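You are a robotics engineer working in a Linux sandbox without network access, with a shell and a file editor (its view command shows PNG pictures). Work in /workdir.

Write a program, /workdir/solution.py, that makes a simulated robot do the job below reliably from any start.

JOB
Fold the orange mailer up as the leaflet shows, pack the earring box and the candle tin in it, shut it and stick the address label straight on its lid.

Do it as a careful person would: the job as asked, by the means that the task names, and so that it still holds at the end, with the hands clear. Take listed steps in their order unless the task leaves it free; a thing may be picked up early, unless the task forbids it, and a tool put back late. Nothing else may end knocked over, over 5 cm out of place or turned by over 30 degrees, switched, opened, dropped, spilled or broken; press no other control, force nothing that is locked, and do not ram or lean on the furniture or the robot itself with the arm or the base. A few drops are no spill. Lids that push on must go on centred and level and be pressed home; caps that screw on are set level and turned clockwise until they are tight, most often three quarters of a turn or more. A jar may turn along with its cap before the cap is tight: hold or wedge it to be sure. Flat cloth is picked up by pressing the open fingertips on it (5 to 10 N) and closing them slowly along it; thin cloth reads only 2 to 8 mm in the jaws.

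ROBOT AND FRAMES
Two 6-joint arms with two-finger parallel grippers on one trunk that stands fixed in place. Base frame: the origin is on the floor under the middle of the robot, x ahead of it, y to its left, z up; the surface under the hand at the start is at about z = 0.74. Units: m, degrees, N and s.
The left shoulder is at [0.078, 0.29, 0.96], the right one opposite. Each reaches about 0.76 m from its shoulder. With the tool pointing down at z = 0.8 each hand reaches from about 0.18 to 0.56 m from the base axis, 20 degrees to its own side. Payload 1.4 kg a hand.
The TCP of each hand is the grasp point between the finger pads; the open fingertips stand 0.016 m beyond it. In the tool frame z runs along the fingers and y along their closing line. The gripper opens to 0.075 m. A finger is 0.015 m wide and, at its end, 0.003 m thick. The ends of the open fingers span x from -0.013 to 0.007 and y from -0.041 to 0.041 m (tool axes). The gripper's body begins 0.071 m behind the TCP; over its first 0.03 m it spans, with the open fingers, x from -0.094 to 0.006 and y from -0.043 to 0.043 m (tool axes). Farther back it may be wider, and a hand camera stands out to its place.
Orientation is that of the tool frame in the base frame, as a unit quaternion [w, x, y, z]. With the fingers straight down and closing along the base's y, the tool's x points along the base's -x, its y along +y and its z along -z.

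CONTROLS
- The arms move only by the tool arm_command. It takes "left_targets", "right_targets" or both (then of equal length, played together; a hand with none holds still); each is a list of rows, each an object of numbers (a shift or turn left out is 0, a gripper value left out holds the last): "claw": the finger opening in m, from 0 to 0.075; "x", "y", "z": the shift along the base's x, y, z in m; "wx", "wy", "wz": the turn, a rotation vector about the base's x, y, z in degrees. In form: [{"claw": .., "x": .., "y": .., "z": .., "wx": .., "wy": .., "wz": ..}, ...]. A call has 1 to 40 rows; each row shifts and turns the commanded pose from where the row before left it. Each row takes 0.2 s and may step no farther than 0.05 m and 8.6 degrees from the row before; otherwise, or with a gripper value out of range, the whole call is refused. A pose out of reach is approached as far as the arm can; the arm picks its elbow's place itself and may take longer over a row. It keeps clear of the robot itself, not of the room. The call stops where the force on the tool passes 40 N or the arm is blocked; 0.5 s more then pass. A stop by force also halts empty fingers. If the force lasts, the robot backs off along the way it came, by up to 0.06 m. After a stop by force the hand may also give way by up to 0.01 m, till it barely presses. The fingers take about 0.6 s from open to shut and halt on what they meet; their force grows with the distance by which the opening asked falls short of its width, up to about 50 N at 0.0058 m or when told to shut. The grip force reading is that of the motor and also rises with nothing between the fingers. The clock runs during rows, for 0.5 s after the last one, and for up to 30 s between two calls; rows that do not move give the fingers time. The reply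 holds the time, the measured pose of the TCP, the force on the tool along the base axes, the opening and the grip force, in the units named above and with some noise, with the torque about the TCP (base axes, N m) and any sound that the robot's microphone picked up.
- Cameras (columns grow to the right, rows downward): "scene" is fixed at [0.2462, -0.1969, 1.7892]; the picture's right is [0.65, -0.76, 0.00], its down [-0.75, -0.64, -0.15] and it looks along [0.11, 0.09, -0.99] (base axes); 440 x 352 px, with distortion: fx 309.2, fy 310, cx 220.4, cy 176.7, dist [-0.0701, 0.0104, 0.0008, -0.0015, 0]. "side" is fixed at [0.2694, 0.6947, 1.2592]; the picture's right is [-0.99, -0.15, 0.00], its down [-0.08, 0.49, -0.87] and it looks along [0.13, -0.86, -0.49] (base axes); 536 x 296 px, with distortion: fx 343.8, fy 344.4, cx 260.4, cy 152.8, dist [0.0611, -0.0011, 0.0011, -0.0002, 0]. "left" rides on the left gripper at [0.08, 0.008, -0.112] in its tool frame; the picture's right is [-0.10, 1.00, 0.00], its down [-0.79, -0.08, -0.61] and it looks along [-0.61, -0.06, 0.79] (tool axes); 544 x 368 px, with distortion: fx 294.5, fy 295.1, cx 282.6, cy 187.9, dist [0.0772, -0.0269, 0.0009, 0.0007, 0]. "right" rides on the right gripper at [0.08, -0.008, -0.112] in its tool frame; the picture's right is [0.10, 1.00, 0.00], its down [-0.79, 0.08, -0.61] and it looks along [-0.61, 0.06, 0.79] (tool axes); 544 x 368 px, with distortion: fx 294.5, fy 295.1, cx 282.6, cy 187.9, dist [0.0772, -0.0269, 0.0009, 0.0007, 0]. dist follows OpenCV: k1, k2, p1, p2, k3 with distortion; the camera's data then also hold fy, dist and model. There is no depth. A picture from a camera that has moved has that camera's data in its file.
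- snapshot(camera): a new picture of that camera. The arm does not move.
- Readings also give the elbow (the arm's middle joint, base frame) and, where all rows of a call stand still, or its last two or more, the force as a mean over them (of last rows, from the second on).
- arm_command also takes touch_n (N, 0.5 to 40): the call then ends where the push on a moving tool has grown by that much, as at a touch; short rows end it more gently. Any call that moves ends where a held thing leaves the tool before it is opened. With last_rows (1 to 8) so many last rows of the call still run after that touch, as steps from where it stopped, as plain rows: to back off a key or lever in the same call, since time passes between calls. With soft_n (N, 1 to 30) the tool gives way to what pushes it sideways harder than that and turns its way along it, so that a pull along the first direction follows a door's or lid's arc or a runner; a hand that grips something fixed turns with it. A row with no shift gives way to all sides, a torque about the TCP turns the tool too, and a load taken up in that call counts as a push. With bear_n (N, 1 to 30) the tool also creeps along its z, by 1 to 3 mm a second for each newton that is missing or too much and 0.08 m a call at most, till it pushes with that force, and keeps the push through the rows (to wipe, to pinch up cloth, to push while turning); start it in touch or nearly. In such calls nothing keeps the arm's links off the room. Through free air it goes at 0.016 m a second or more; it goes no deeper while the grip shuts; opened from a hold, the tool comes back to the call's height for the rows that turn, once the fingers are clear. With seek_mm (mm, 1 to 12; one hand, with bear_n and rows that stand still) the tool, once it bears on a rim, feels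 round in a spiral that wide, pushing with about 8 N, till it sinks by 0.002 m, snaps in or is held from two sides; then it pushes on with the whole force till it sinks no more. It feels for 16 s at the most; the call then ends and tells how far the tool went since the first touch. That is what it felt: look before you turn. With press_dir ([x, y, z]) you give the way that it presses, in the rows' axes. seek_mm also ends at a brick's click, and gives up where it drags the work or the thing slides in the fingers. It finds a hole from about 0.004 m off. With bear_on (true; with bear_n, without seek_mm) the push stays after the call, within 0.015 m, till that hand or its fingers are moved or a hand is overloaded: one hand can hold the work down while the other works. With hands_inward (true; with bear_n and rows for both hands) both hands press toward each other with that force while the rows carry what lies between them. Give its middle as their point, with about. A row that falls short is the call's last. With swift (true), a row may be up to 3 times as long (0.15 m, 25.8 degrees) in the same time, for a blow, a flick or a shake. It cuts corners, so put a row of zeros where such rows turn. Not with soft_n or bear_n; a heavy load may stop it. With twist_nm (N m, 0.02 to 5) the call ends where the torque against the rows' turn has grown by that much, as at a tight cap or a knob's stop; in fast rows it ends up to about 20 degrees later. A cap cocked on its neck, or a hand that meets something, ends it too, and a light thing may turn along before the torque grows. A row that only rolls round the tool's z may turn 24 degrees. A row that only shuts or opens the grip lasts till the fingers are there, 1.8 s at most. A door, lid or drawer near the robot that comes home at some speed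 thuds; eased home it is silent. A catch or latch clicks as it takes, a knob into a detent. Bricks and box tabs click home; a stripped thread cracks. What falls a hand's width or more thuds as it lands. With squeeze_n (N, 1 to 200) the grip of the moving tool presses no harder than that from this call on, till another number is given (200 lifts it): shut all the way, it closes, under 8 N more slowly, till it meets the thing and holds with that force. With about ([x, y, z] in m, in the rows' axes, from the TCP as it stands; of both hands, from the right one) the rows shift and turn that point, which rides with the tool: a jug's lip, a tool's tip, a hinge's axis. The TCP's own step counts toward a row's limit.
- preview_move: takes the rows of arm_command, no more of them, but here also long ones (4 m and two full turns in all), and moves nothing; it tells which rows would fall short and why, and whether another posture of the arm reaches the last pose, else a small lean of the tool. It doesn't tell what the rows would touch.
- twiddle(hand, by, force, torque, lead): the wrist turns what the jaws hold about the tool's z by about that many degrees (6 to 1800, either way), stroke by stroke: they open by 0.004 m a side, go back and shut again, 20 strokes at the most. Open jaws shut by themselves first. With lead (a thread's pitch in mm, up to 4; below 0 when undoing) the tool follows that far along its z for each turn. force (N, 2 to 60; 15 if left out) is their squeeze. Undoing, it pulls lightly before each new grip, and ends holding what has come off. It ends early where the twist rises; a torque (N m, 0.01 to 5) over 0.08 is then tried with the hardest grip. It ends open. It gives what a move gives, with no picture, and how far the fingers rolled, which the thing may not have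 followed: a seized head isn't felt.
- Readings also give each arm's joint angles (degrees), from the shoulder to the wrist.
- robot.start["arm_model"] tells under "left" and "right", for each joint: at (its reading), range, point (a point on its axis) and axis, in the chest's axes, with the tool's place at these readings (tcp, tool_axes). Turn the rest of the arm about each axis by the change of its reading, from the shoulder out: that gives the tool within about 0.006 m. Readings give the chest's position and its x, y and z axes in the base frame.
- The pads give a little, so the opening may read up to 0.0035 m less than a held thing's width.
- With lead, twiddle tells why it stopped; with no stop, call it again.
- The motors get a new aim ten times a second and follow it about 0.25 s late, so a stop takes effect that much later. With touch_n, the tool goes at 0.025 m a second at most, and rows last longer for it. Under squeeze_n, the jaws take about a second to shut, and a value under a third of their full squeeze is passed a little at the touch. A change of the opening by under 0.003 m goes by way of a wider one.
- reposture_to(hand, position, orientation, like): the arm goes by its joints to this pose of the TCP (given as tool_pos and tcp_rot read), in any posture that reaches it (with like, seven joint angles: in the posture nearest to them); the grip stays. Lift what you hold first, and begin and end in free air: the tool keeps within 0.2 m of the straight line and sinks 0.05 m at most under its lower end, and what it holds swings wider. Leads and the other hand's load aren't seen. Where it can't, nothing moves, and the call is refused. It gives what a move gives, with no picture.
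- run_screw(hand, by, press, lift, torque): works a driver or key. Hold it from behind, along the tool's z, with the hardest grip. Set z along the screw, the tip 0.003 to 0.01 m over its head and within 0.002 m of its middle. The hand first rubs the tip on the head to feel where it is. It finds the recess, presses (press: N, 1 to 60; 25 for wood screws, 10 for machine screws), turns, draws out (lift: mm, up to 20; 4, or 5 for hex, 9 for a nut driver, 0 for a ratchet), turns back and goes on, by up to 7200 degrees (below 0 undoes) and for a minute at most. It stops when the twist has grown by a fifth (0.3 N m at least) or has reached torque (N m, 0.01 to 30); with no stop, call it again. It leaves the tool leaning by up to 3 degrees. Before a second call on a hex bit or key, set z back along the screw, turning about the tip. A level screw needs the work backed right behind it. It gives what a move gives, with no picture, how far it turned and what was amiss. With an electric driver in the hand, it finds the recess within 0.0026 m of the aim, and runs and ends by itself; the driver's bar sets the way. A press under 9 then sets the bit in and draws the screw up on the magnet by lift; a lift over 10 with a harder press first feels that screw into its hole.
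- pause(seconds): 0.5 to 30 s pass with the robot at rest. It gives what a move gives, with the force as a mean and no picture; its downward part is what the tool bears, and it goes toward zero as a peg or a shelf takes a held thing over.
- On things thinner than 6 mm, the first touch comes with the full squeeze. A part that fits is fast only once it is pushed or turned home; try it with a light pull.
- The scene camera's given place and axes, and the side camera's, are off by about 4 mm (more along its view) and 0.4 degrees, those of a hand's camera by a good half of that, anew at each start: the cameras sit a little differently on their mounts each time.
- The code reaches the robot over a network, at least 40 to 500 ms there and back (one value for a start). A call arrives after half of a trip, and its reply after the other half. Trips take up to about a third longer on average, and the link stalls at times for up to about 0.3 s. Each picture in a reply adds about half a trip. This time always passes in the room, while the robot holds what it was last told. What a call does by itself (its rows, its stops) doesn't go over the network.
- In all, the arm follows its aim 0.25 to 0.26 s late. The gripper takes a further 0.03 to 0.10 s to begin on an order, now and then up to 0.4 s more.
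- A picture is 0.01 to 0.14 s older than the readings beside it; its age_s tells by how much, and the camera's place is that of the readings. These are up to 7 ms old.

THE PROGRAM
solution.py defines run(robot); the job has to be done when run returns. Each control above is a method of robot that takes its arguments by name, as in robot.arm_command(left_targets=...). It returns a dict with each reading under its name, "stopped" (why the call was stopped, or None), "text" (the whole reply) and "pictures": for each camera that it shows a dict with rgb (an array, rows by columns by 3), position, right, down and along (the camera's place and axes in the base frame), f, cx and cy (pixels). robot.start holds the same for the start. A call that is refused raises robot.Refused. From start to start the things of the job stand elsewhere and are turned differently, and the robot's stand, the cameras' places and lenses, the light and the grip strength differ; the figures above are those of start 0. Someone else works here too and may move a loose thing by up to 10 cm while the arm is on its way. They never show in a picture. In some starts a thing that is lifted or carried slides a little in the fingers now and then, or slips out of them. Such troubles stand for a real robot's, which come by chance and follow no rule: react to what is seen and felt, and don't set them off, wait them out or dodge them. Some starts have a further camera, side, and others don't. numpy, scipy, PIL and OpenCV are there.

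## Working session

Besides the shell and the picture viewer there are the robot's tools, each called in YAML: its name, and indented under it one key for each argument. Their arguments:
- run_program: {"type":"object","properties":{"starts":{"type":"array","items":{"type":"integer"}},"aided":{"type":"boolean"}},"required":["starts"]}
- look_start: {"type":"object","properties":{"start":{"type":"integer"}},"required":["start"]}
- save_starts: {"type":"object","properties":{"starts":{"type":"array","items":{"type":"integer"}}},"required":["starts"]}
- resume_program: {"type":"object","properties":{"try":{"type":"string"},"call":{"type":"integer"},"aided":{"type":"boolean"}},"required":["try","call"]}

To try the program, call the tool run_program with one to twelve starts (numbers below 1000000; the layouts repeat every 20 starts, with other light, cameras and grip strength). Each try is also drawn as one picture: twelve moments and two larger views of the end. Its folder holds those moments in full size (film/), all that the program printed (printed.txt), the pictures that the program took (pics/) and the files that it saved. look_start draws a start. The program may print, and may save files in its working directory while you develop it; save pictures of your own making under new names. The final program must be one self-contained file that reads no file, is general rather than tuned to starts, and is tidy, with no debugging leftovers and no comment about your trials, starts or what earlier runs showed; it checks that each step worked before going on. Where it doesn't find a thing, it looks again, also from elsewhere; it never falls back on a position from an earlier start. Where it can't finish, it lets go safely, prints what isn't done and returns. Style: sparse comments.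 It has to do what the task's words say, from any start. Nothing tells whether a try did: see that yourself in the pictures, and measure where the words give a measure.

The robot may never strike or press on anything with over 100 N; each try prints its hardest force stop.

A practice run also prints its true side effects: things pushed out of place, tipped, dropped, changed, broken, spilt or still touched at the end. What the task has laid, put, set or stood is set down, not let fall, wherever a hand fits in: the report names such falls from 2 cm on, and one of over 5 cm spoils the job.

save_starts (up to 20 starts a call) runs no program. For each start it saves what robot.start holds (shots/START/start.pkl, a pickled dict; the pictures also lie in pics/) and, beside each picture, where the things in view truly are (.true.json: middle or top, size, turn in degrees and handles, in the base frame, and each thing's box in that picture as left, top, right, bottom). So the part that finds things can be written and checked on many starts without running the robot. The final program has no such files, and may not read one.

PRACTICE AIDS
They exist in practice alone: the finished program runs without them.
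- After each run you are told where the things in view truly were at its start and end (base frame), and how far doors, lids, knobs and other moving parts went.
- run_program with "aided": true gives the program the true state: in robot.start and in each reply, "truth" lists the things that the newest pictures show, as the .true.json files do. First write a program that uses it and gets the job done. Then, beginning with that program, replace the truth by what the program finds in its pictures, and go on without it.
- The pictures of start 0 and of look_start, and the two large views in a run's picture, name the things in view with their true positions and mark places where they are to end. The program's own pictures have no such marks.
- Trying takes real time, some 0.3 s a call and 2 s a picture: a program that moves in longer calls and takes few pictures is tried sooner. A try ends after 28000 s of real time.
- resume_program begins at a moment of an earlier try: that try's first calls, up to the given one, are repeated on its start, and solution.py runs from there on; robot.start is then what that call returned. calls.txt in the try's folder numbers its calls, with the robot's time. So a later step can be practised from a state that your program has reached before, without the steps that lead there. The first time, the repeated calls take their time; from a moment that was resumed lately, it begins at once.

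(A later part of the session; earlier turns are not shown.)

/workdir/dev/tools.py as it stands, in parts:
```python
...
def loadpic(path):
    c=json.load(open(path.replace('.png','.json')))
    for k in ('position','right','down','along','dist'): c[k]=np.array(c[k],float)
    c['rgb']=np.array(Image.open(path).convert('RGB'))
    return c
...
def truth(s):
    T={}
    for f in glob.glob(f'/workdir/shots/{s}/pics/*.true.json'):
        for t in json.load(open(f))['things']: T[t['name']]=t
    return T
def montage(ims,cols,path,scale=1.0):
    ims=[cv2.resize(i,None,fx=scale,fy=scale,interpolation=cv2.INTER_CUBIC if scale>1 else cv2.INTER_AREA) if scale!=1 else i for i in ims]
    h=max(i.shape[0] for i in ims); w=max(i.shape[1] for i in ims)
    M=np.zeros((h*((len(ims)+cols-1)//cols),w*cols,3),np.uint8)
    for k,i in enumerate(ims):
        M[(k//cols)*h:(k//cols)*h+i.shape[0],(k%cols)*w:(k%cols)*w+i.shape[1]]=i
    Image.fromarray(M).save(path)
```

View /workdir/v/tops.png

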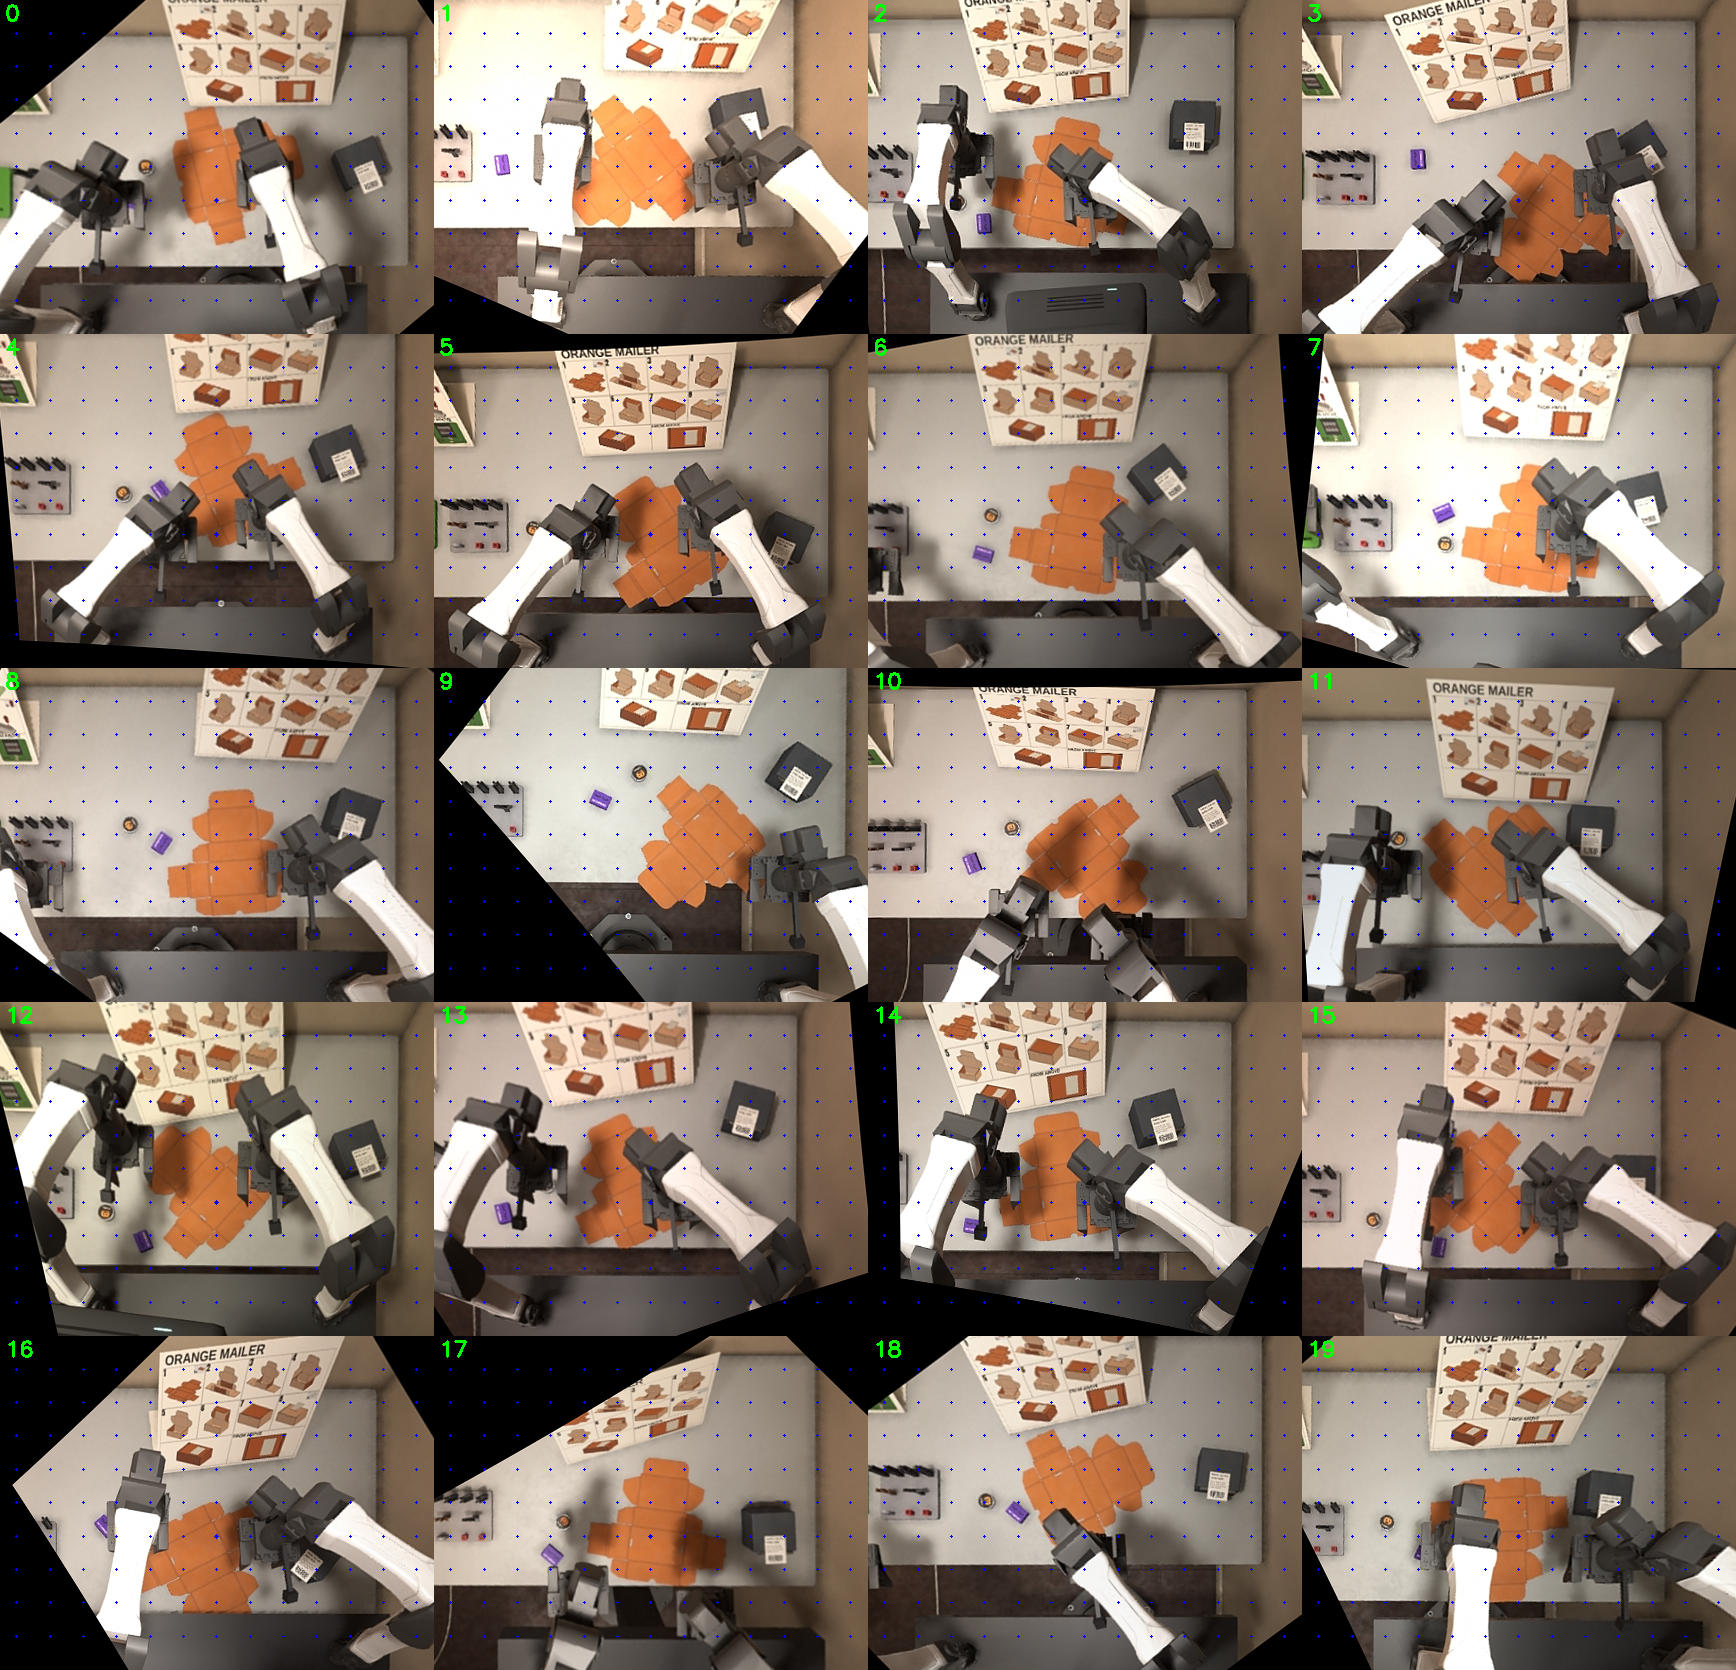

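```bash
cd /workdir; cat > solution.py <<'EOF'
import numpy as np, os, sys, time
from scipy.spatial.transform import Rotation as Rot
def run(robot):
    print(os.getcwd(), os.listdir('.'), sys.version)
    print([m for m in dir(robot) if not m.startswith('_')])
    def show(r):
        print(r['text']); print(list(r['pictures']))
    t0=time.time()
    r=robot.arm_command(right_targets=[dict(y=-0.03,z=0.01)]*10); show(r); print('real',time.time()-t0)
    r=robot.arm_command(right_targets=[dict()]*2); show(r)
    r=robot.arm_command(right_targets=[dict()]*2); show(r)
    r=robot.arm_command(left_targets=[dict(x=0.02,y=-0.011,z=0.004,wy=-3)]*10); show(r)
    r=robot.snapshot(camera='left'); show(r)
    r=robot.arm_command(left_targets=[dict(y=-0.015)]*10); show(r)
    r=robot.snapshot(camera='left')
    r=robot.arm_command(left_targets=[dict(x=0.008,z=0.002,wy=-1)]*10); show(r)
    r=robot.snapshot(camera='left')
    r=robot.arm_command(left_targets=[dict(y=0.008)]*10); show(r)
    r=robot.snapshot(camera='left')
    r=robot.arm_command(left_targets=[dict(y=0.008)]*10); show(r)
    r=robot.snapshot(camera='left')
    r=robot.preview_move(left_targets=[dict(x=0.3)]); print(r)
    r=robot.pause(seconds=1); show(r)
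    print('real',time.time()-t0)
EOF
```

```text
(no output)
```

run_program:
  starts: [2]
  aided: true

```text
start 2: the program ran to its end; ended at 17 s after 15 calls; force stops 0; side effects: none; picture: runs/002_start2/film.png
truly, at the start (base frame, m): orange mailer middle [0.384, 0.085, 0.741], turned -102.0 degrees; earring box middle [0.327, 0.313, 0.748], turned -176.0 degrees; orange mailer inside top [0.388, 0.084, 0.743], turned -102.0 degrees; candle tin middle [0.391, 0.391, 0.748], turned 168.0 degrees; address label middle [0.556, -0.298, 0.815], turned -92.0 degrees; orange mailer right front ear middle [0.285, 0.001, 0.741], turned to -0.0 degrees (shut 90.0, open 0.0); orange mailer left inner wall middle [0.422, 0.257, 0.741], turned to -0.0 degrees (shut 90.0, open 0.0); orange mailer left wall top middle [0.415, 0.226, 0.741], turned to -0.0 degrees (shut 90.0, open 0.0); orange mailer right outer wall middle [0.36, -0.025, 0.741], turned to -0.0 degrees (shut 90.0, open 0.0); orange mailer right wall top middle [0.353, -0.057, 0.741], turned to -0.0 degrees (shut 90.0, open 0.0); orange mailer left front ear middle [0.329, 0.201, 0.741], turned to -0.0 degrees (shut 90.0, open 0.0); orange mailer left outer wall middle [0.408, 0.195, 0.741], turned to -0.0 degrees (shut 90.0, open 0.0); orange mailer right inner wall middle [0.347, -0.088, 0.741], turned to -0.0 degrees (shut 90.0, open 0.0); orange mailer front wall middle [0.306, 0.102, 0.741], turned to 0.0 degrees (shut 90.0, open 0.0); orange mailer left back ear middle [0.483, 0.168, 0.741], turned to 0.0 degrees (shut 90.0, open 0.0); orange mailer right back ear middle [0.44, -0.032, 0.741], turned to 0.0 degrees (shut 90.0, open 0.0)
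truly, at the end (base frame, m): orange mailer middle [0.384, 0.085, 0.741], turned -102.0 degrees; earring box middle [0.327, 0.313, 0.748], turned -176.0 degrees; orange mailer inside top [0.388, 0.084, 0.743], turned -102.0 degrees; candle tin middle [0.391, 0.391, 0.748], turned 168.0 degrees; address label middle [0.556, -0.298, 0.815], turned -92.0 degrees; orange mailer left lid wing middle [0.56, 0.141, 0.741], turned to 0.0 degrees (shut 90.0, open 0.0); orange mailer left back ear middle [0.483, 0.168, 0.741], turned to 0.0 degrees (shut 90.0, open 0.0); orange mailer left inner wall middle [0.422, 0.257, 0.741], turned to -0.0 degrees (shut 90.0, open 0.0); orange mailer left wall top middle [0.415, 0.226, 0.741], turned to -0.0 degrees (shut 90.0, open 0.0); orange mailer left outer wall middle [0.408, 0.195, 0.741], turned to -0.0 degrees (shut 90.0, open 0.0); mailer leaflet middle [0.779, 0.102, 0.873], turned -83.0 degrees; orange mailer lid middle [0.54, 0.051, 0.741], turned to -0.0 degrees (shut 90.0, open 0.0); orange mailer back wall middle [0.463, 0.067, 0.741], turned to -0.0 degrees (shut 90.0, open 0.0); orange mailer right inner wall middle [0.347, -0.088, 0.741], turned to -0.0 degrees (shut 90.0, open 0.0); orange mailer tuck flap middle [0.613, 0.035, 0.741], turned to -0.0 degrees (shut 90.0, open 0.0); grooved corner post middle [0.525, 0.549, 0.782], turned -90.0 degrees
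truly, parts that move: orange mailer right front ear turns from 90 (shut) to 0 (open) degrees: -0 at the start, -0 to -0 on the way, -0 at the end; orange mailer left inner wall turns from 90 (shut) to 0 (open) degrees: -0 at the start, -0 to -0 on the way, -0 at the end; orange mailer left wall top turns from 90 (shut) to 0 (open) degrees: -0 at the start, -0 to -0 on the way, -0 at the end; orange mailer right outer wall turns from 90 (shut) to 0 (open) degrees: -0 at the start, -0 to -0 on the way, -0 at the end; orange mailer right wall top turns from 90 (shut) to 0 (open) degrees: -0 at the start, -0 to -0 on the way, -0 at the end; orange mailer left front ear turns from 90 (shut) to 0 (open) degrees: -0 at the start, -0 to -0 on the way, -0 at the end; orange mailer left outer wall turns from 90 (shut) to 0 (open) degrees: -0 at the start, -0 to -0 on the way, -0 at the end; orange mailer right inner wall turns from 90 (shut) to 0 (open) degrees: -0 at the start, -0 to -0 on the way, -0 at the end
7, 0.741], 'handles': [[0.426, 0.277, 0.741]], 'moves': 'turns', 'axis': [0.98, -0.21, 0.0], 'pivot': [0.416, 0.229, 0.741], 'now': -0.0, 'shut_open': [90.0, 0.0]}, {'name': 'orange mailer left wall top', 'centre': [0.415, 0.226, 0.741], 'moves': 'turns', 'axis': [0.98, -0.21, 0.0], 'pivot': [0.414, 0.223, 0.741], 'now': -0.0, 'shut_open': [90.0, 0.0]}, {'name': 'orange mailer left outer wall', 'centre': [0.408, 0.195, 0.741], 'moves': 'turns', 'axis': [0.98, -0.21, 0.0], 'pivot': [0.402, 0.166, 0.741], 'now': -0.0, 'shut_open': [90.0, 0.0]}, {'name': 'mailer leaflet', 'centre': [0.779, 0.102, 0.873], 'size': [0.42, 0.193, 0.265], 'yaw': -83.0, 'tilt': 0, 'foot_top_z': [0.74, 1.005]}, {'name': 'orange mailer lid', 'centre': [0.54, 0.051, 0.741], 'moves': 'turns', 'axis':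 [-0.21, -0.98, 0.0], 'pivot': [0.491, 0.061, 0.741], 'now': -0.0, 'shut_open': [90.0, 0.0]}, {'name': 'orange mailer back wall', 'centre': [0.463, 0.067, 0.741], 'moves': 'turns', 'axis': [-0.21, -0.98, 0.0], 'pivot': [0.435, 0.074, 0.741], 'now': -0.0, 'shut_open': [90.0, 0.0]}, {'name': 'orange mailer right inner wall', 'centre': [0.347, -0.088, 0.741], 'handles': [[0.342, -0.108, 0.741]], 'moves': 'turns', 'axis': [-0.98, 0.21, 0.0], 'pivot': [0.353, -0.06, 0.741], 'now': -0.0, 'shut_open': [90.0, 0.0]}, {'name': 'orange mailer tuck flap', 'centre': [0.613, 0.035, 0.741], 'handles': [[0.631, 0.031, 0.741]], 'moves': 'turns', 'axis': [-0.21, -0.98, 0.0], 'pivot': [0.588, 0.04, 0.741], 'now': -0.0, 'shut_open': [90.0, 0.0]}, {'name': 'grooved corner post', 'centre': [0.525, 0.549, 0.782], 'size': [0.016, 0.016, 0.076], 'yaw': -90.0, 'tilt': 0, 'foot_top_z': [0.744, 0.82]}], 'pictures': {}}
t: 16.6
left_tool_pos: [0.5693, 0.2749, 0.9874]
left_tcp_rot: [0.255, -0.003, 0.967, 0.008]
left_wrist_force: [4.0, -0.3, 0.2]
left_mean force: [3.45, -0.74, 1.36]
left_wrist_torque: [-0.01, 0.0, 0.03]
left_opening: 0.075
left_gripper_force: 0.0
left_joint angles: [3.4, 38.0, 0.0, 54.3, 58.2, 92.6, 3.1]
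left_elbow: [0.2433, 0.2879, 1.1693]
right_tool_pos: [0.2738, -0.2506, 1.0319]
right_tcp_rot: [-0.004, 0.0, 1.0, 0.0]
right_wrist_force: [0.9, 0.0, -0.3]
right_mean force: [0.53, 0.53, -0.01]
right_wrist_torque: [-0.01, -0.05, -0.02]
right_opening: 0.0749
right_gripper_force: 0.1
right_joint angles: [10.8, -0.8, 0.0, 93.6, 87.6, 89.9, 10.8]
right_elbow: [0.0716, -0.2939, 1.2239]
chest position: [-0.0, -0.0, 0.9602]
chest axes: [[1.0, 0.0, 0.0], [0.0, 1.0, 0.0], [0.0, 0.0, 1.0]]
[]
real 19.50831413269043
```

```bash
cd /workdir; ls -R runs/002_start2 | head -60; cut -c1-400 runs/002_start2/printed.txt | grep -v -E "chest|elbow|gripper_force|torque|opening" | head -90; cat runs/002_start2/calls.txt | cut -c1-200
```

```text
runs/002_start2:
calls.txt
film
film.png
pics
printed.txt
solution.py

runs/002_start2/film:
00_0s.png
01_0s.png
02_7s.png
03_7s.png
04_7s.png
05_7s.png
06_12s.png
07_12s.png
08_12s.png
09_12s.png
10_17s.png
11_17s.png

runs/002_start2/pics:
000_left.json
000_left.png
000_right.json
000_right.png
000_scene.json
000_scene.png
000_side.json
000_side.png
006_left.json
006_left.png
008_left.json
008_left.png
010_left.json
010_left.png
013_left.json
013_left.png
015_left.json
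015_left.png
/workdir/runs/002_start2 ['.link', 'solution.py', 'printed.txt', 'pics'] 3.13.15 (main, Aug  5 2026, 12:25:43) [GCC 15.3.0]
['Refused', 'start']
t: 2.4
left_tool_pos: [0.3697, 0.2862, 0.9554]
left_tcp_rot: [0.002, 0.001, 1.0, 0.004]
left_wrist_force: [0.4, 0.3, 0.1]
left_joint angles: [2.5, 18.0, 0.0, 89.3, 72.6, 90.5, 2.4]
right_tool_pos: [0.2738, -0.2504, 1.0316]
right_tcp_rot: [-0.004, 0.0, 1.0, 0.0]
right_wrist_force: [0.0, 0.3, 0.0]
right_joint angles: [10.9, -0.7, 0.0, 93.6, 87.6, 89.9, 10.8]
right hand out of reach, approached as far as the arm can: row 9 (row 9: joint 4 at its end (1 is at the shoulder); short by 0.032 m and 0.0 degrees)
right joints allow a turn about the tool's z of: [60.0, -80.0]
[]
real 2.944108009338379
t: 3.3
left_tool_pos: [0.3697, 0.2862, 0.9554]
left_tcp_rot: [0.002, 0.001, 1.0, 0.004]
left_wrist_force: [0.0, -1.0, 0.2]
left_mean force: [-0.2, 0.22, -0.12]
left_joint angles: [2.5, 18.0, 0.0, 89.3, 72.6, 90.5, 2.4]
right_tool_pos: [0.2738, -0.2504, 1.0316]
right_tcp_rot: [-0.004, 0.0, 1.0, 0.0]
right_wrist_force: [0.0, 0.3, 0.2]
right_mean force: [0.76, 0.61, -0.3]
right_joint angles: [10.8, -0.7, 0.0, 93.6, 87.6, 89.9, 10.8]
right joints allow a turn about the tool's z of: [60.0, -80.0]
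[]
t: 4.3
left_tool_pos: [0.3697, 0.2862, 0.9554]
left_tcp_rot: [0.002, 0.001, 1.0, 0.004]
left_wrist_force: [0.8, -0.3, 0.0]
left_mean force: [-0.04, -0.27, -0.06]
left_joint angles: [2.5, 18.0, 0.0, 89.3, 72.6, 90.5, 2.4]
right_tool_pos: [0.2738, -0.2505, 1.0317]
right_tcp_rot: [-0.004, 0.0, 1.0, 0.0]
right_wrist_force: [1.0, 0.1, 0.1]
right_mean force: [0.53, 0.56, -0.09]
right_joint angles: [10.8, -0.7, 0.0, 93.6, 87.6, 89.9, 10.8]
right joints allow a turn about the tool's z of: [60.0, -80.0]
[]
t: 6.9
left_tool_pos: [0.5667, 0.1786, 0.998]
left_tcp_rot: [0.26, 0.001, 0.966, 0.002]
left_wrist_force: [-6.3, 3.0, -2.5]
left_joint angles: [14.8, 43.1, 0.0, 43.2, 64.5, 97.5, 12.7]
right_tool_pos: [0.2738, -0.2505, 1.0317]
right_tcp_rot: [-0.004, 0.0, 1.0, 0.0]
right_wrist_force: [1.9, 0.1, 0.2]
right_joint angles: [10.8, -0.7, 0.0, 93.6, 87.6, 89.9, 10.8]
left joints allow a turn about the tool's z of: [130.0, -100.0]
[]
taken
['left']
t: 8.6
left_tool_pos: [0.569, 0.1171, 1.001]
left_tcp_rot: [0.268, 0.001, 0.963, -0.003]
left_wrist_force: [-2.5, 2.0, 0.2]
left_joint angles: [21.6, 55.8, 0.0, 19.0, 75.8, 100.7, 18.7]
left hand out of reach, approached as far as the arm can: row 5 (row 5: the arm can't take that pose from this posture; short by 0.016 m and 0.0 degrees)
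right_tool_pos: [0.2738, -0.2505, 1.0317]
right_tcp_rot: [-0.004, 0.0, 1.0, 0.0]
right_wrist_force: [-0.4, 0.6, 0.4]
right_joint angles: [10.8, -0.8, 0.0, 93.6, 87.6, 89.9, 10.8]
left joints allow a turn about the tool's z of: [0.0, -100.0]
[]
t: 9.5
left_tool_pos: [0.5704, 0.1174, 0.9963]
left_tcp_rot: [0.265, 0.001, 0.964, 0.0]
left_wrist_force: [-0.7, 0.2, -0.3]
left_joint angles: [21.5, 57.2, 0.0, 17.3, 76.5, 100.8, 18.6]
left hand out of reach, approached as far as the arm can: row 1 (row 1: the arm can't take that pose from this posture; short by 0.006 m and 1.0 degrees)
right_tool_pos: [0.2738, -0.2505, 1.0318]
right_tcp_rot: [-0.004, 0.0, 1.0, 0.0]
right_wrist_force: [1.0, -0.7, 0.1]
right_joint angles: [10.8, -0.8, 0.0, 93.6, 87.6, 89.9, 10.8]
left joints allow a turn about the tool's z of: [0.0, -100.0]
[]
t: 12.2
left_tool_pos: [0.5689, 0.1945, 0.9859]
left_tcp_rot: [0.256, -0.003, 0.967, 0.01]
left_wrist_force: [6.6, -2.3, 3.1]
left_joint angles: [13.2, 42.1, 0.0, 47.6, 61.5, 97.6, 11.7]
right_tool_pos: [0.2738, -0.2505, 1.0318]
right_tcp_rot: [-0.004, 0.0, 1.0, 0.0]
right_wrist_force: [0.0, -0.2, 0.0]
right_joint angles: [10.8, -0.8, 0.0, 93.6, 87.6, 89.9, 10.8]
left joints allow a turn about the tool's z of: [130.0, -110.0]
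[]
t: 14.8
1 2.4 s arm_command
2 3.3 s arm_command
3 4.3 s arm_command
4 6.9 s arm_command
5 6.9 s snapshot
6 8.6 s arm_command
7 8.7 s snapshot
8 9.5 s arm_command
9 9.6 s snapshot
10 12.2 s arm_command
11 12.2 s snapshot
12 14.8 s arm_command
13 14.9 s snapshot
14 15.0 s preview_move
15 16.6 s pause
```

View /workdir/runs/002_start2/film.png

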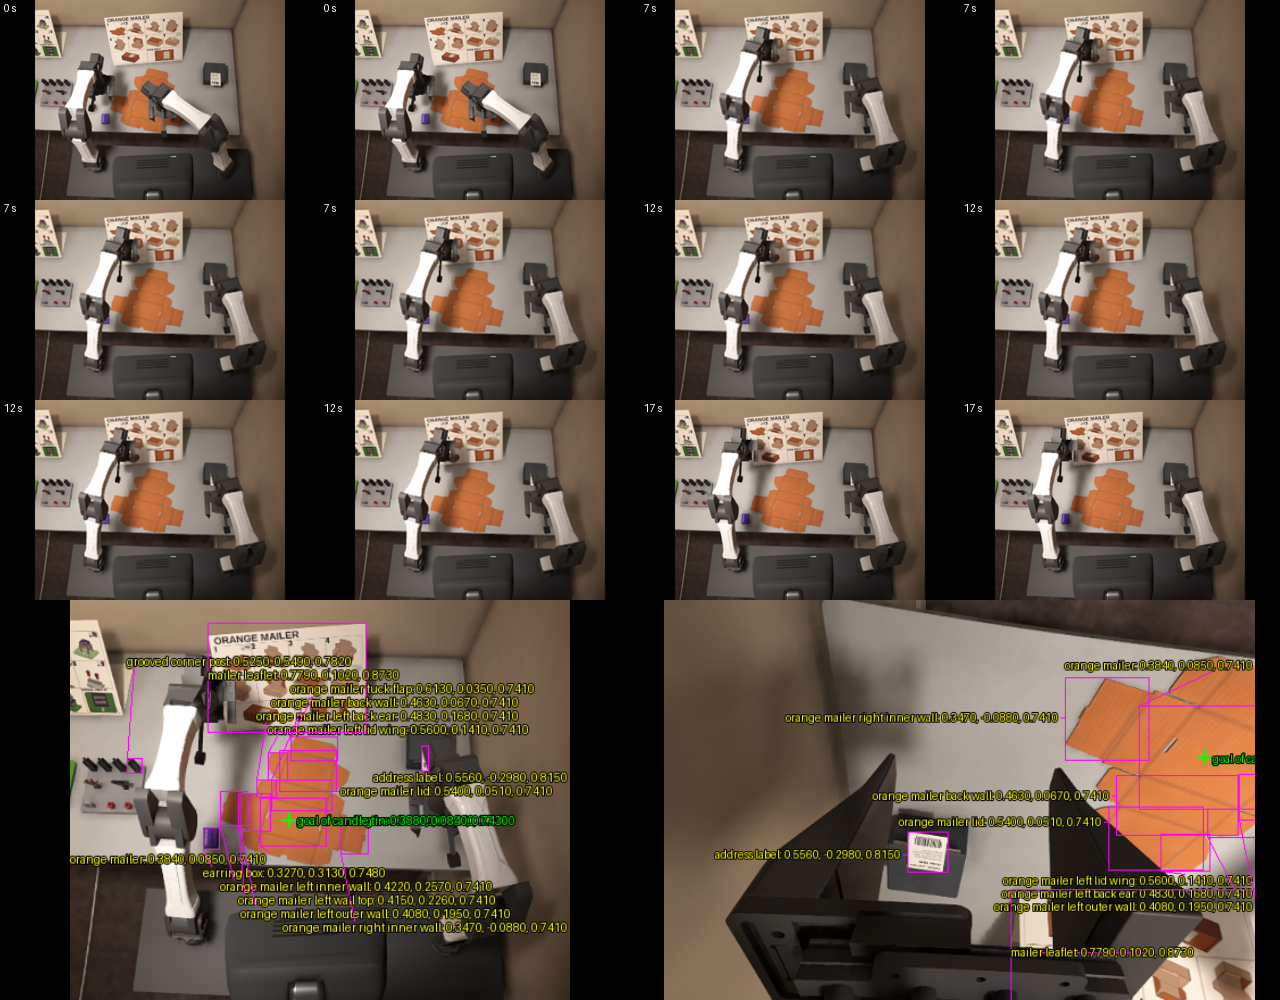

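```bash
cd /workdir/dev; python3 -c "
from tools import *
ims=[np.ascontiguousarray(loadpic(f'../runs/002_start2/pics/{k}_left.png')['rgb'][::-1,::-1]) for k in ['006','008','010','013']]
montage(ims,2,'../v/a.png',1.6)
"
```

```text
(no output)
```

View /workdir/v/a.png

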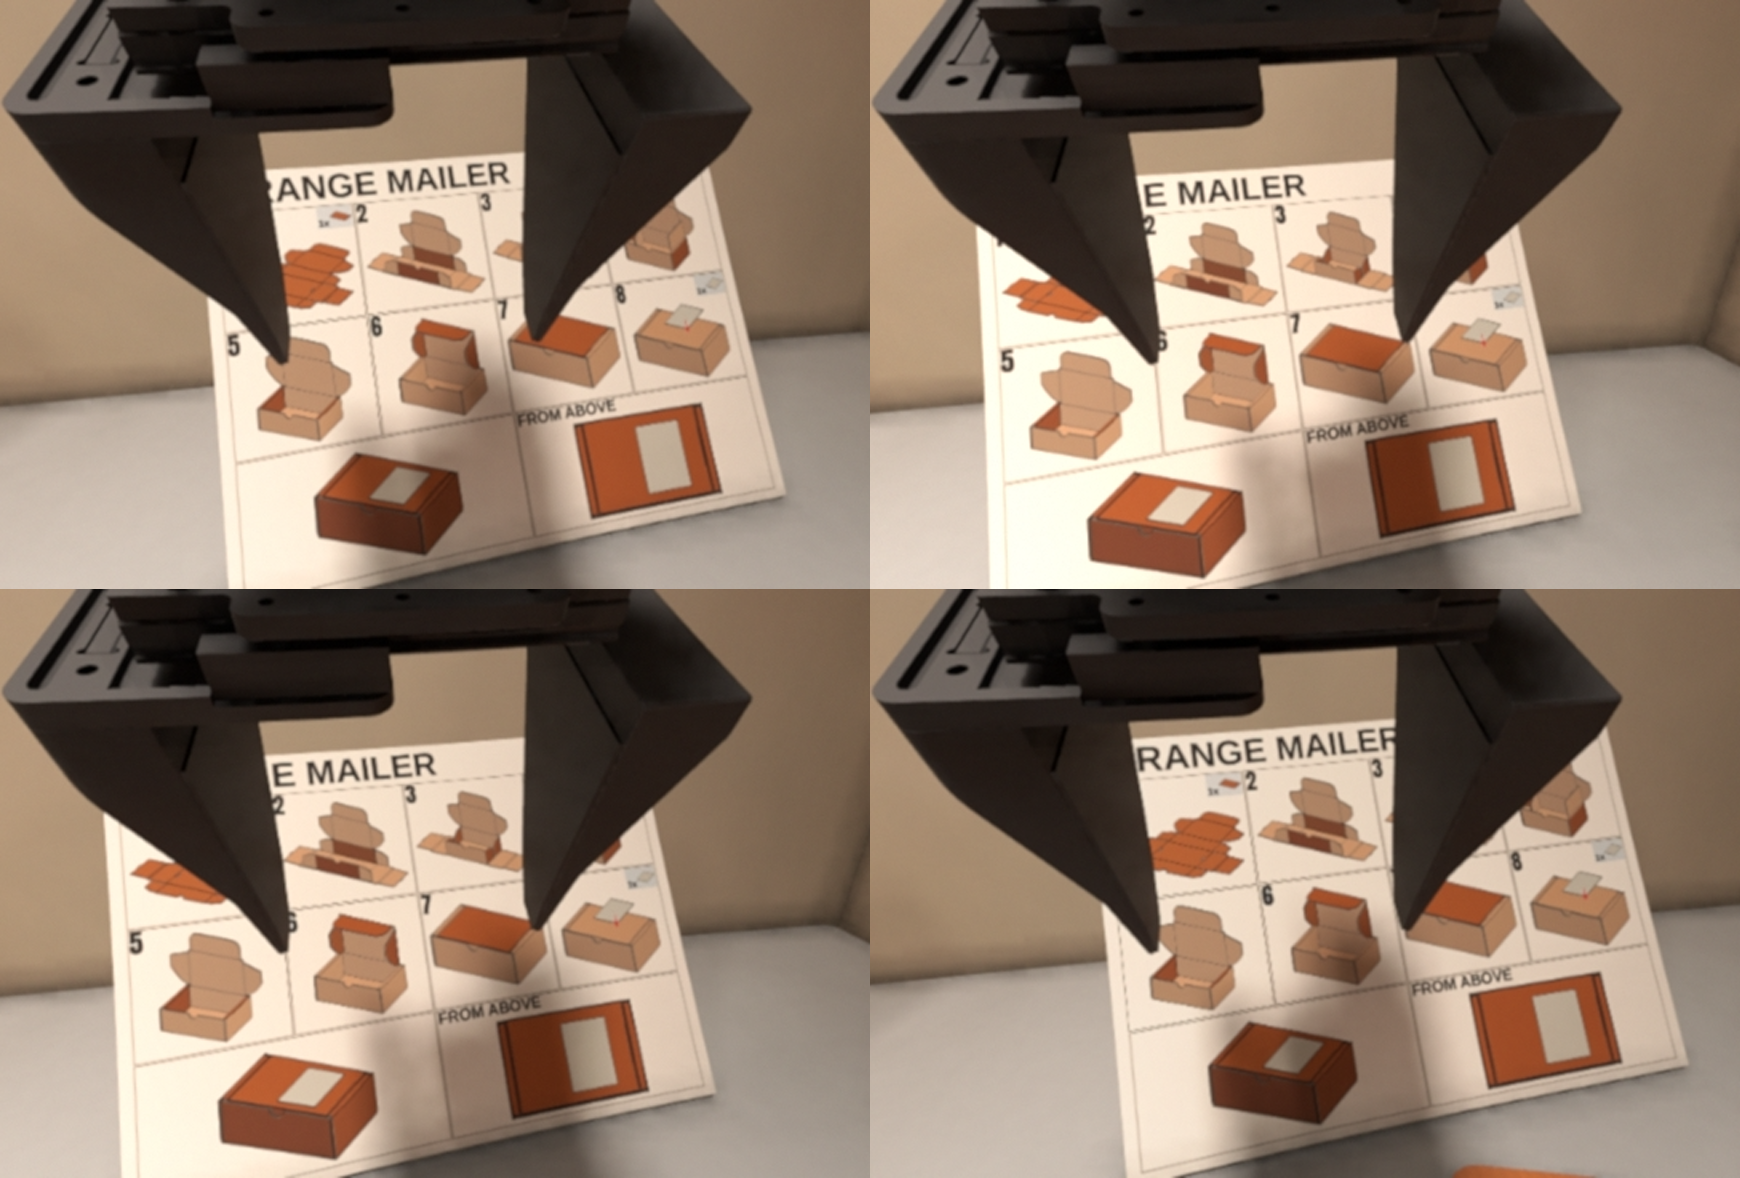

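```bash
cd /workdir; which gcc g++ cc clang; pip list 2>/dev/null | head -30
cat > dev/lab.py <<'EOF'
"""Development helpers: absolute-pose commands and a log of all replies."""
import numpy as np, pickle, time
from scipy.spatial.transform import Rotation as Rot
DOWN=np.array([[-1.,0,0],[0,1,0],[0,0,-1]])
def rv(v): return Rot.from_rotvec(np.radians(v)).as_matrix()
def Rz(a): return rv([0,0,a])
def Ry(a): return rv([0,a,0])
def Rx(a): return rv([a,0,0])
def quat(q): return Rot.from_quat([q[1],q[2],q[3],q[0]]).as_matrix()
def logR(R): return np.degrees(Rot.from_matrix(R).as_rotvec())
class Lab:
    def __init__(s,robot,cmd=None):
        s.robot=robot; s.r=robot.start; s.log=[('start',{k:v for k,v in robot.start.items()},None)]
        s.cmd=cmd or {h:s.pose(h) for h in ('left','right')}
        s.n=0
    def pose(s,h): return np.array(s.r[h+'_tool_pos']),quat(s.r[h+'_tcp_rot'])
    def rows(s,h,path,step=0.03,turn=6):
        p,R=s.cmd[h]; out=[]
        for w in path:
            p1,R1=np.array(w[0],float),w[1]; d=p1-p; a=logR(R1@R.T)
            n=max(1,int(np.ceil(max(np.linalg.norm(d)/step,np.linalg.norm(a)/turn)-1e-9)))
            for i in range(n):
                row=dict(zip(('x','y','z','wx','wy','wz'),map(float,np.r_[d,a]/n)))
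                if len(w)>2 and w[2] is not None: row['claw']=float(w[2])
                out.append(row)
            p,R=p1,R1
        return out,(p,R)
    def go(s,left=None,right=None,step=0.03,turn=6,hold=0,**kw):
        rows={}
        for h,path in (('left',left),('right',right)):
            if path: rows[h],s.cmd[h]=s.rows(h,path,step,turn)
        n=max(map(len,rows.values()))+hold
        for h in rows: rows[h]+=[{}]*(n-len(rows[h]))
        for i in range(0,n,40):
            s.r=s.robot.arm_command(**{h+'_targets':rows[h][i:i+40] for h in rows},**kw); s.n+=1
            s.log.append(('go',s.r,dict(s.cmd)))
            notes=[l for l in s.r['text'].split('\n') if 'reach' in l or 'sound' in l or 'stop' in l or 'hear' in l]
            if s.r['stopped'] or notes: print('  !',s.n,s.r['stopped'],notes)
        return s.r
    def snap(s,cam):
        r=s.robot.snapshot(camera=cam); s.n+=1
        s.log.append(('snap',r,dict(s.cmd))); s.truth={t['name']:t for t in r.get('truth',[])}
        return r['pictures'][cam]
    def err(s,h):
        p,R=s.pose(h); return np.round(1000*(p-s.cmd[h][0]),1),np.round(logR(R@s.cmd[h][1].T),1)
    def show(s,h,tag=''):
        e=s.err(h); print(s.n,tag,h[0],s.r[h+'_tool_pos'],'err',e[0],e[1],'F',s.r.get(h+'_mean force',s.r[h+'_wrist_force']),'op',s.r[h+'_opening'])
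    def save(s): pickle.dump(s.log,open('log.pkl','wb'))
EOF
cat > solution.py <<'EOF'
import sys; sys.path.insert(0,'/workdir/dev')
from lab import *
def run(robot):
    L=Lab(robot)
    try:
        L.go(left=[([0.25,0.42,0.95],DOWN)],right=[([0.3,-0.2,0.92],DOWN)],hold=2); L.show('left'); L.show('right')
        L.snap('scene')
        for i in range(3):
            L.go(right=[([0.3,-0.2,0.94],DOWN)]); L.show('right','up')
            L.go(right=[([0.3,-0.2,0.92],DOWN)]); L.show('right','dn')
        for i in range(8):
            L.go(right=[([0.3,-0.2,0.92+0.002*(i+1)],DOWN)]); L.show('right','z+')
        for i in range(6):
            L.go(right=[([0.3,-0.2+0.002*(i+1),0.936],DOWN)]); L.show('right','y+')
        for i in range(6):
            L.go(right=[([0.3,-0.188-0.002*(i+1),0.936],DOWN)]); L.show('right','y-')
        for h,sg in (('right',-1),('left',1)):
            for (x,y,z,yaw,pit,rol) in [(0.33,0.05,0.92,0,20,0),(0.36,0.0,0.9,0,10,0),(0.3,0.0,0.86,0,0,0),(0.35,0.1,0.88,-50,0,0),(0.42,0.1,0.9,-90,0,0),(0.4,0.05,0.86,-70,-25,0),
                (0.33,0.05,0.84,-45,-35,0),(0.33,0.0,0.86,-30,0,25),(0.33,0.0,0.86,-30,0,-25),(0.33,-0.05,0.86,30,0,0),(0.45,0.05,0.88,-120,0,0),(0.3,0.15,0.95,-40,0,0)]:
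                L.go(**{h:[([x,sg*y,z],Rz(sg*yaw)@Ry(pit)@Rx(sg*rol)@DOWN)]},hold=2); L.show(h)
                L.snap(h)
                if (x,y) in ((0.3,0.0),(0.42,0.1)): L.snap('side')
            L.go(**{h:[([0.25,sg*0.35,0.95],DOWN)]})
    finally: L.save()
EOF
```

```text
which: no gcc in (/usr/local/sbin:/usr/local/bin:/usr/sbin:/usr/bin:/sbin:/bin)
which: no g++ in (/usr/local/sbin:/usr/local/bin:/usr/sbin:/usr/bin:/sbin:/bin)
which: no cc in (/usr/local/sbin:/usr/local/bin:/usr/sbin:/usr/bin:/sbin:/bin)
which: no clang in (/usr/local/sbin:/usr/local/bin:/usr/sbin:/usr/bin:/sbin:/bin)
```

run_program:
  starts: [17]
  aided: true

```text
start 17: the program ran to its end; ended at 101 s after 82 calls; force stops 0; side effects: none; picture: runs/003_start17/film.png
truly, at the start (base frame, m): orange mailer middle [0.376, -0.01, 0.741], turned -97.0 degrees; earring box middle [0.351, 0.301, 0.748], turned -130.0 degrees; orange mailer inside top [0.38, -0.011, 0.743], turned -97.0 degrees; candle tin middle [0.451, 0.268, 0.748], turned -139.0 degrees; address label middle [0.388, -0.325, 0.815], turned -88.0 degrees; orange mailer right front ear middle [0.285, -0.102, 0.741], turned to -0.0 degrees (shut 90.0, open 0.0); orange mailer front wall middle [0.296, 0.0, 0.741], turned to 0.0 degrees (shut 90.0, open 0.0); orange mailer right outer wall middle [0.362, -0.122, 0.741], turned to -0.0 degrees (shut 90.0, open 0.0); orange mailer right wall top middle [0.358, -0.154, 0.741], turned to -0.0 degrees (shut 90.0, open 0.0); orange mailer right inner wall middle [0.354, -0.185, 0.741], turned to -0.0 degrees (shut 90.0, open 0.0); orange mailer left inner wall middle [0.398, 0.165, 0.741], turned to -0.0 degrees (shut 90.0, open 0.0); orange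 mailer left wall top middle [0.394, 0.134, 0.741], turned to -0.0 degrees (shut 90.0, open 0.0); orange mailer left front ear middle [0.31, 0.101, 0.741], turned to -0.0 degrees (shut 90.0, open 0.0); orange mailer left outer wall middle [0.39, 0.102, 0.741], turned to -0.0 degrees (shut 90.0, open 0.0); orange mailer right back ear middle [0.442, -0.121, 0.741], turned to 0.0 degrees (shut 90.0, open 0.0); orange mailer back wall middle [0.456, -0.02, 0.741], turned to -0.0 degrees (shut 90.0, open 0.0)
truly, at the end (base frame, m): orange mailer middle [0.376, -0.01, 0.741], turned -97.0 degrees; earring box middle [0.351, 0.301, 0.748], turned -130.0 degrees; orange mailer inside top [0.38, -0.011, 0.743], turned -97.0 degrees; candle tin middle [0.451, 0.268, 0.748], turned -139.0 degrees; address label middle [0.388, -0.325, 0.815], turned -88.0 degrees; label feeder middle [0.433, -0.323, 0.777], turned -88.0 degrees; chimney middle [0.409, 0.505, 0.76], turned -90.0 degrees; orange mailer right inner wall middle [0.354, -0.185, 0.741], turned to -0.0 degrees (shut 90.0, open 0.0); chimney middle [0.409, 0.555, 0.76], turned -90.0 degrees; orange mailer right wall top middle [0.358, -0.154, 0.741], turned to -0.0 degrees (shut 90.0, open 0.0); roof bat middle [0.467, 0.525, 0.775], turned -90.0 degrees; orange mailer left inner wall middle [0.398, 0.165, 0.741], turned to -0.0 degrees (shut 90.0, open 0.0); orange mailer right front ear middle [0.285, -0.102, 0.741], turned to -0.0 degrees (shut 90.0, open 0.0); orange mailer right outer wall middle [0.362, -0.122, 0.741], turned to -0.0 degrees (shut 90.0, open 0.0); orange mailer left front ear middle [0.31, 0.101, 0.741], turned to -0.0 degrees (shut 90.0, open 0.0); orange mailer left wall top middle [0.394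, 0.134, 0.741], turned to -0.0 degrees (shut 90.0, open 0.0)
truly, parts that move: orange mailer right front ear turns from 90 (shut) to 0 (open) degrees: -0 at the start, -0 to -0 on the way, -0 at the end; orange mailer front wall turns from 90 (shut) to 0 (open) degrees: 0 at the start, 0 to 0 on the way, 0 at the end; orange mailer right outer wall turns from 90 (shut) to 0 (open) degrees: -0 at the start, -0 to -0 on the way, -0 at the end; orange mailer right wall top turns from 90 (shut) to 0 (open) degrees: -0 at the start, -0 to -0 on the way, -0 at the end; orange mailer right inner wall turns from 90 (shut) to 0 (open) degrees: -0 at the start, -0 to -0 on the way, -0 at the end; orange mailer left inner wall turns from 90 (shut) to 0 (open) degrees: -0 at the start, -0 to -0 on the way, -0 at the end; orange mailer left wall top turns from 90 (shut) to 0 (open) degrees: -0 at the start, -0 to -0 on the way, -0 at the end; orange mailer left front ear turns from 90 (shut) to 0 (open) degrees: -0 at the start, -0 to -0 on the way, -0 at the end
0.9038] err [ -4.4 -14.4   3.8] [ 0.4 -1.5  0.1] F [-3.42, -3.28, -0.81] op 0.0749
33  r [0.2985, -0.0125, 0.8574] err [ -1.5 -12.5  -2.6] [-0.2 -0.7  0.3] F [2.16, 1.88, -0.26] op 0.0749
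36  r [0.3474, -0.1091, 0.876] err [-2.6 -9.1 -4. ] [ 0.9 -0.6 -0.3] F [1.62, 1.57, -0.48] op 0.0749
38  r [0.4157, -0.1097, 0.9022] err [-4.3 -9.7  2.2] [ 1.6 -0.2 -0.2] F [-3.44, -1.89, -0.48] op 0.0749
41  r [0.3984, -0.0614, 0.8557] err [ -1.6 -11.4  -4.3] [ 0.5 -0.3  0.7] F [2.29, 1.26, -0.25] op 0.0749
43  r [0.3279, -0.0627, 0.8374] err [ -2.1 -12.7  -2.6] [ 1.  -0.6  0.1] F [2.02, 1.01, -0.64] op 0.0749
45  r [0.3269, -0.0133, 0.8625] err [ -3.1 -13.3   2.5] [ 1.5 -1.   1. ] F [-2.2, -3.9, -0.28] op 0.0749
47  r [0.326, -0.0124, 0.8558] err [ -4.  -12.4  -4.2] [-0.1 -0.8 -0.7] F [2.04, 1.57, -0.03] op 0.0749
49  r [0.3282, 0.0346, 0.8623] err [ -1.8 -15.4   2.3] [ 0.2 -1.6  0.2] F [-2.24, -3.1, -0.48] op 0.0749
51  r [0.4453, -0.0618, 0.8731] err [ -4.7 -11.8  -6.9] [ 0.8  1.4 -0. ] F [3.61, 2.62, 0.1] op 0.0749
53  r [0.2992, -0.1607, 0.9489] err [ -0.8 -10.7  -1.1] [ 1.2 -0.9  0.9] F [2.4, 1.59, 0.61] op 0.0749
  ! 56 None ['left hand out of reach, approached as far as the arm can: row 13 (row 13: joint 4 at its end (1 is at the shoulder); short by 0.018 m and 1.0 degrees)']
56  l [0.326, 0.0696, 0.9222] err [-4.  19.6  2.2] [-0.2 -1.8 -0.1] F [-4.8, 2.8, -0.7] op 0.0748
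58  l [0.3536, 0.0189, 0.9045] err [-6.4 18.9  4.5] [-0.6 -0.8 -0.2] F [-3.58, 2.77, -0.58] op 0.0748
60  l [0.2951, 0.018, 0.8573] err [-4.9 18.  -2.7] [ 0.  -0.5 -0.1] F [2.02, -1.74, -0.36] op 0.0748
63  l [0.3469, 0.1162, 0.8771] err [-3.1 16.2 -2.9] [-0.5 -0.5  0. ] F [2.49, -1.87, -0.21] op 0.0748
65  l [0.4153, 0.1159, 0.9029] err [-4.7 15.9  2.9] [-1.1 -0.4  0.2] F [-3.29, 1.68, -0.27] op 0.0748
68  l [0.3961, 0.0681, 0.8558] err [-3.9 18.1 -4.2] [-0.   0.1 -0.6] F [2.81, -2.1, -0.41] op 0.0748
70  l [0.3276, 0.0684, 0.8374] err [-2.4 18.4 -2.6] [-0.5 -0.2 -0.1] F [1.8, -1.39, -0.1] op 0.0748
72  l [0.3263, 0.0185, 0.8635] err [-3.7 18.5  3.5] [-1.3 -0.9 -0.4] F [-1.88, 3.43, 0.01] op 0.0748
74  l [0.3244, 0.0179, 0.857] err [-5.6 17.9 -3. ] [ 0.6 -0.2  0.6] F [1.72, -1.37, 0.52] op 0.0748
76  l [0.3267, -0.0314, 0.864] err [-3.3 18.6  4. ] [-0.3 -1.1  0. ] F [-2.16, 2.81, -0.59] op 0.0748
78  l [0.445, 0.0686, 0.8745] err [-5.  18.6 -5.5] [-0.1  1.1  0. ] F [1.76, -2.17, 0.13] op 0.0748
80  l [0.2983, 0.1645, 0.9483] err [-1.7 14.5 -1.7] [-0.9 -0.5 -0.9] F [1.67, -1.54, 0.53] op 0.0748
```

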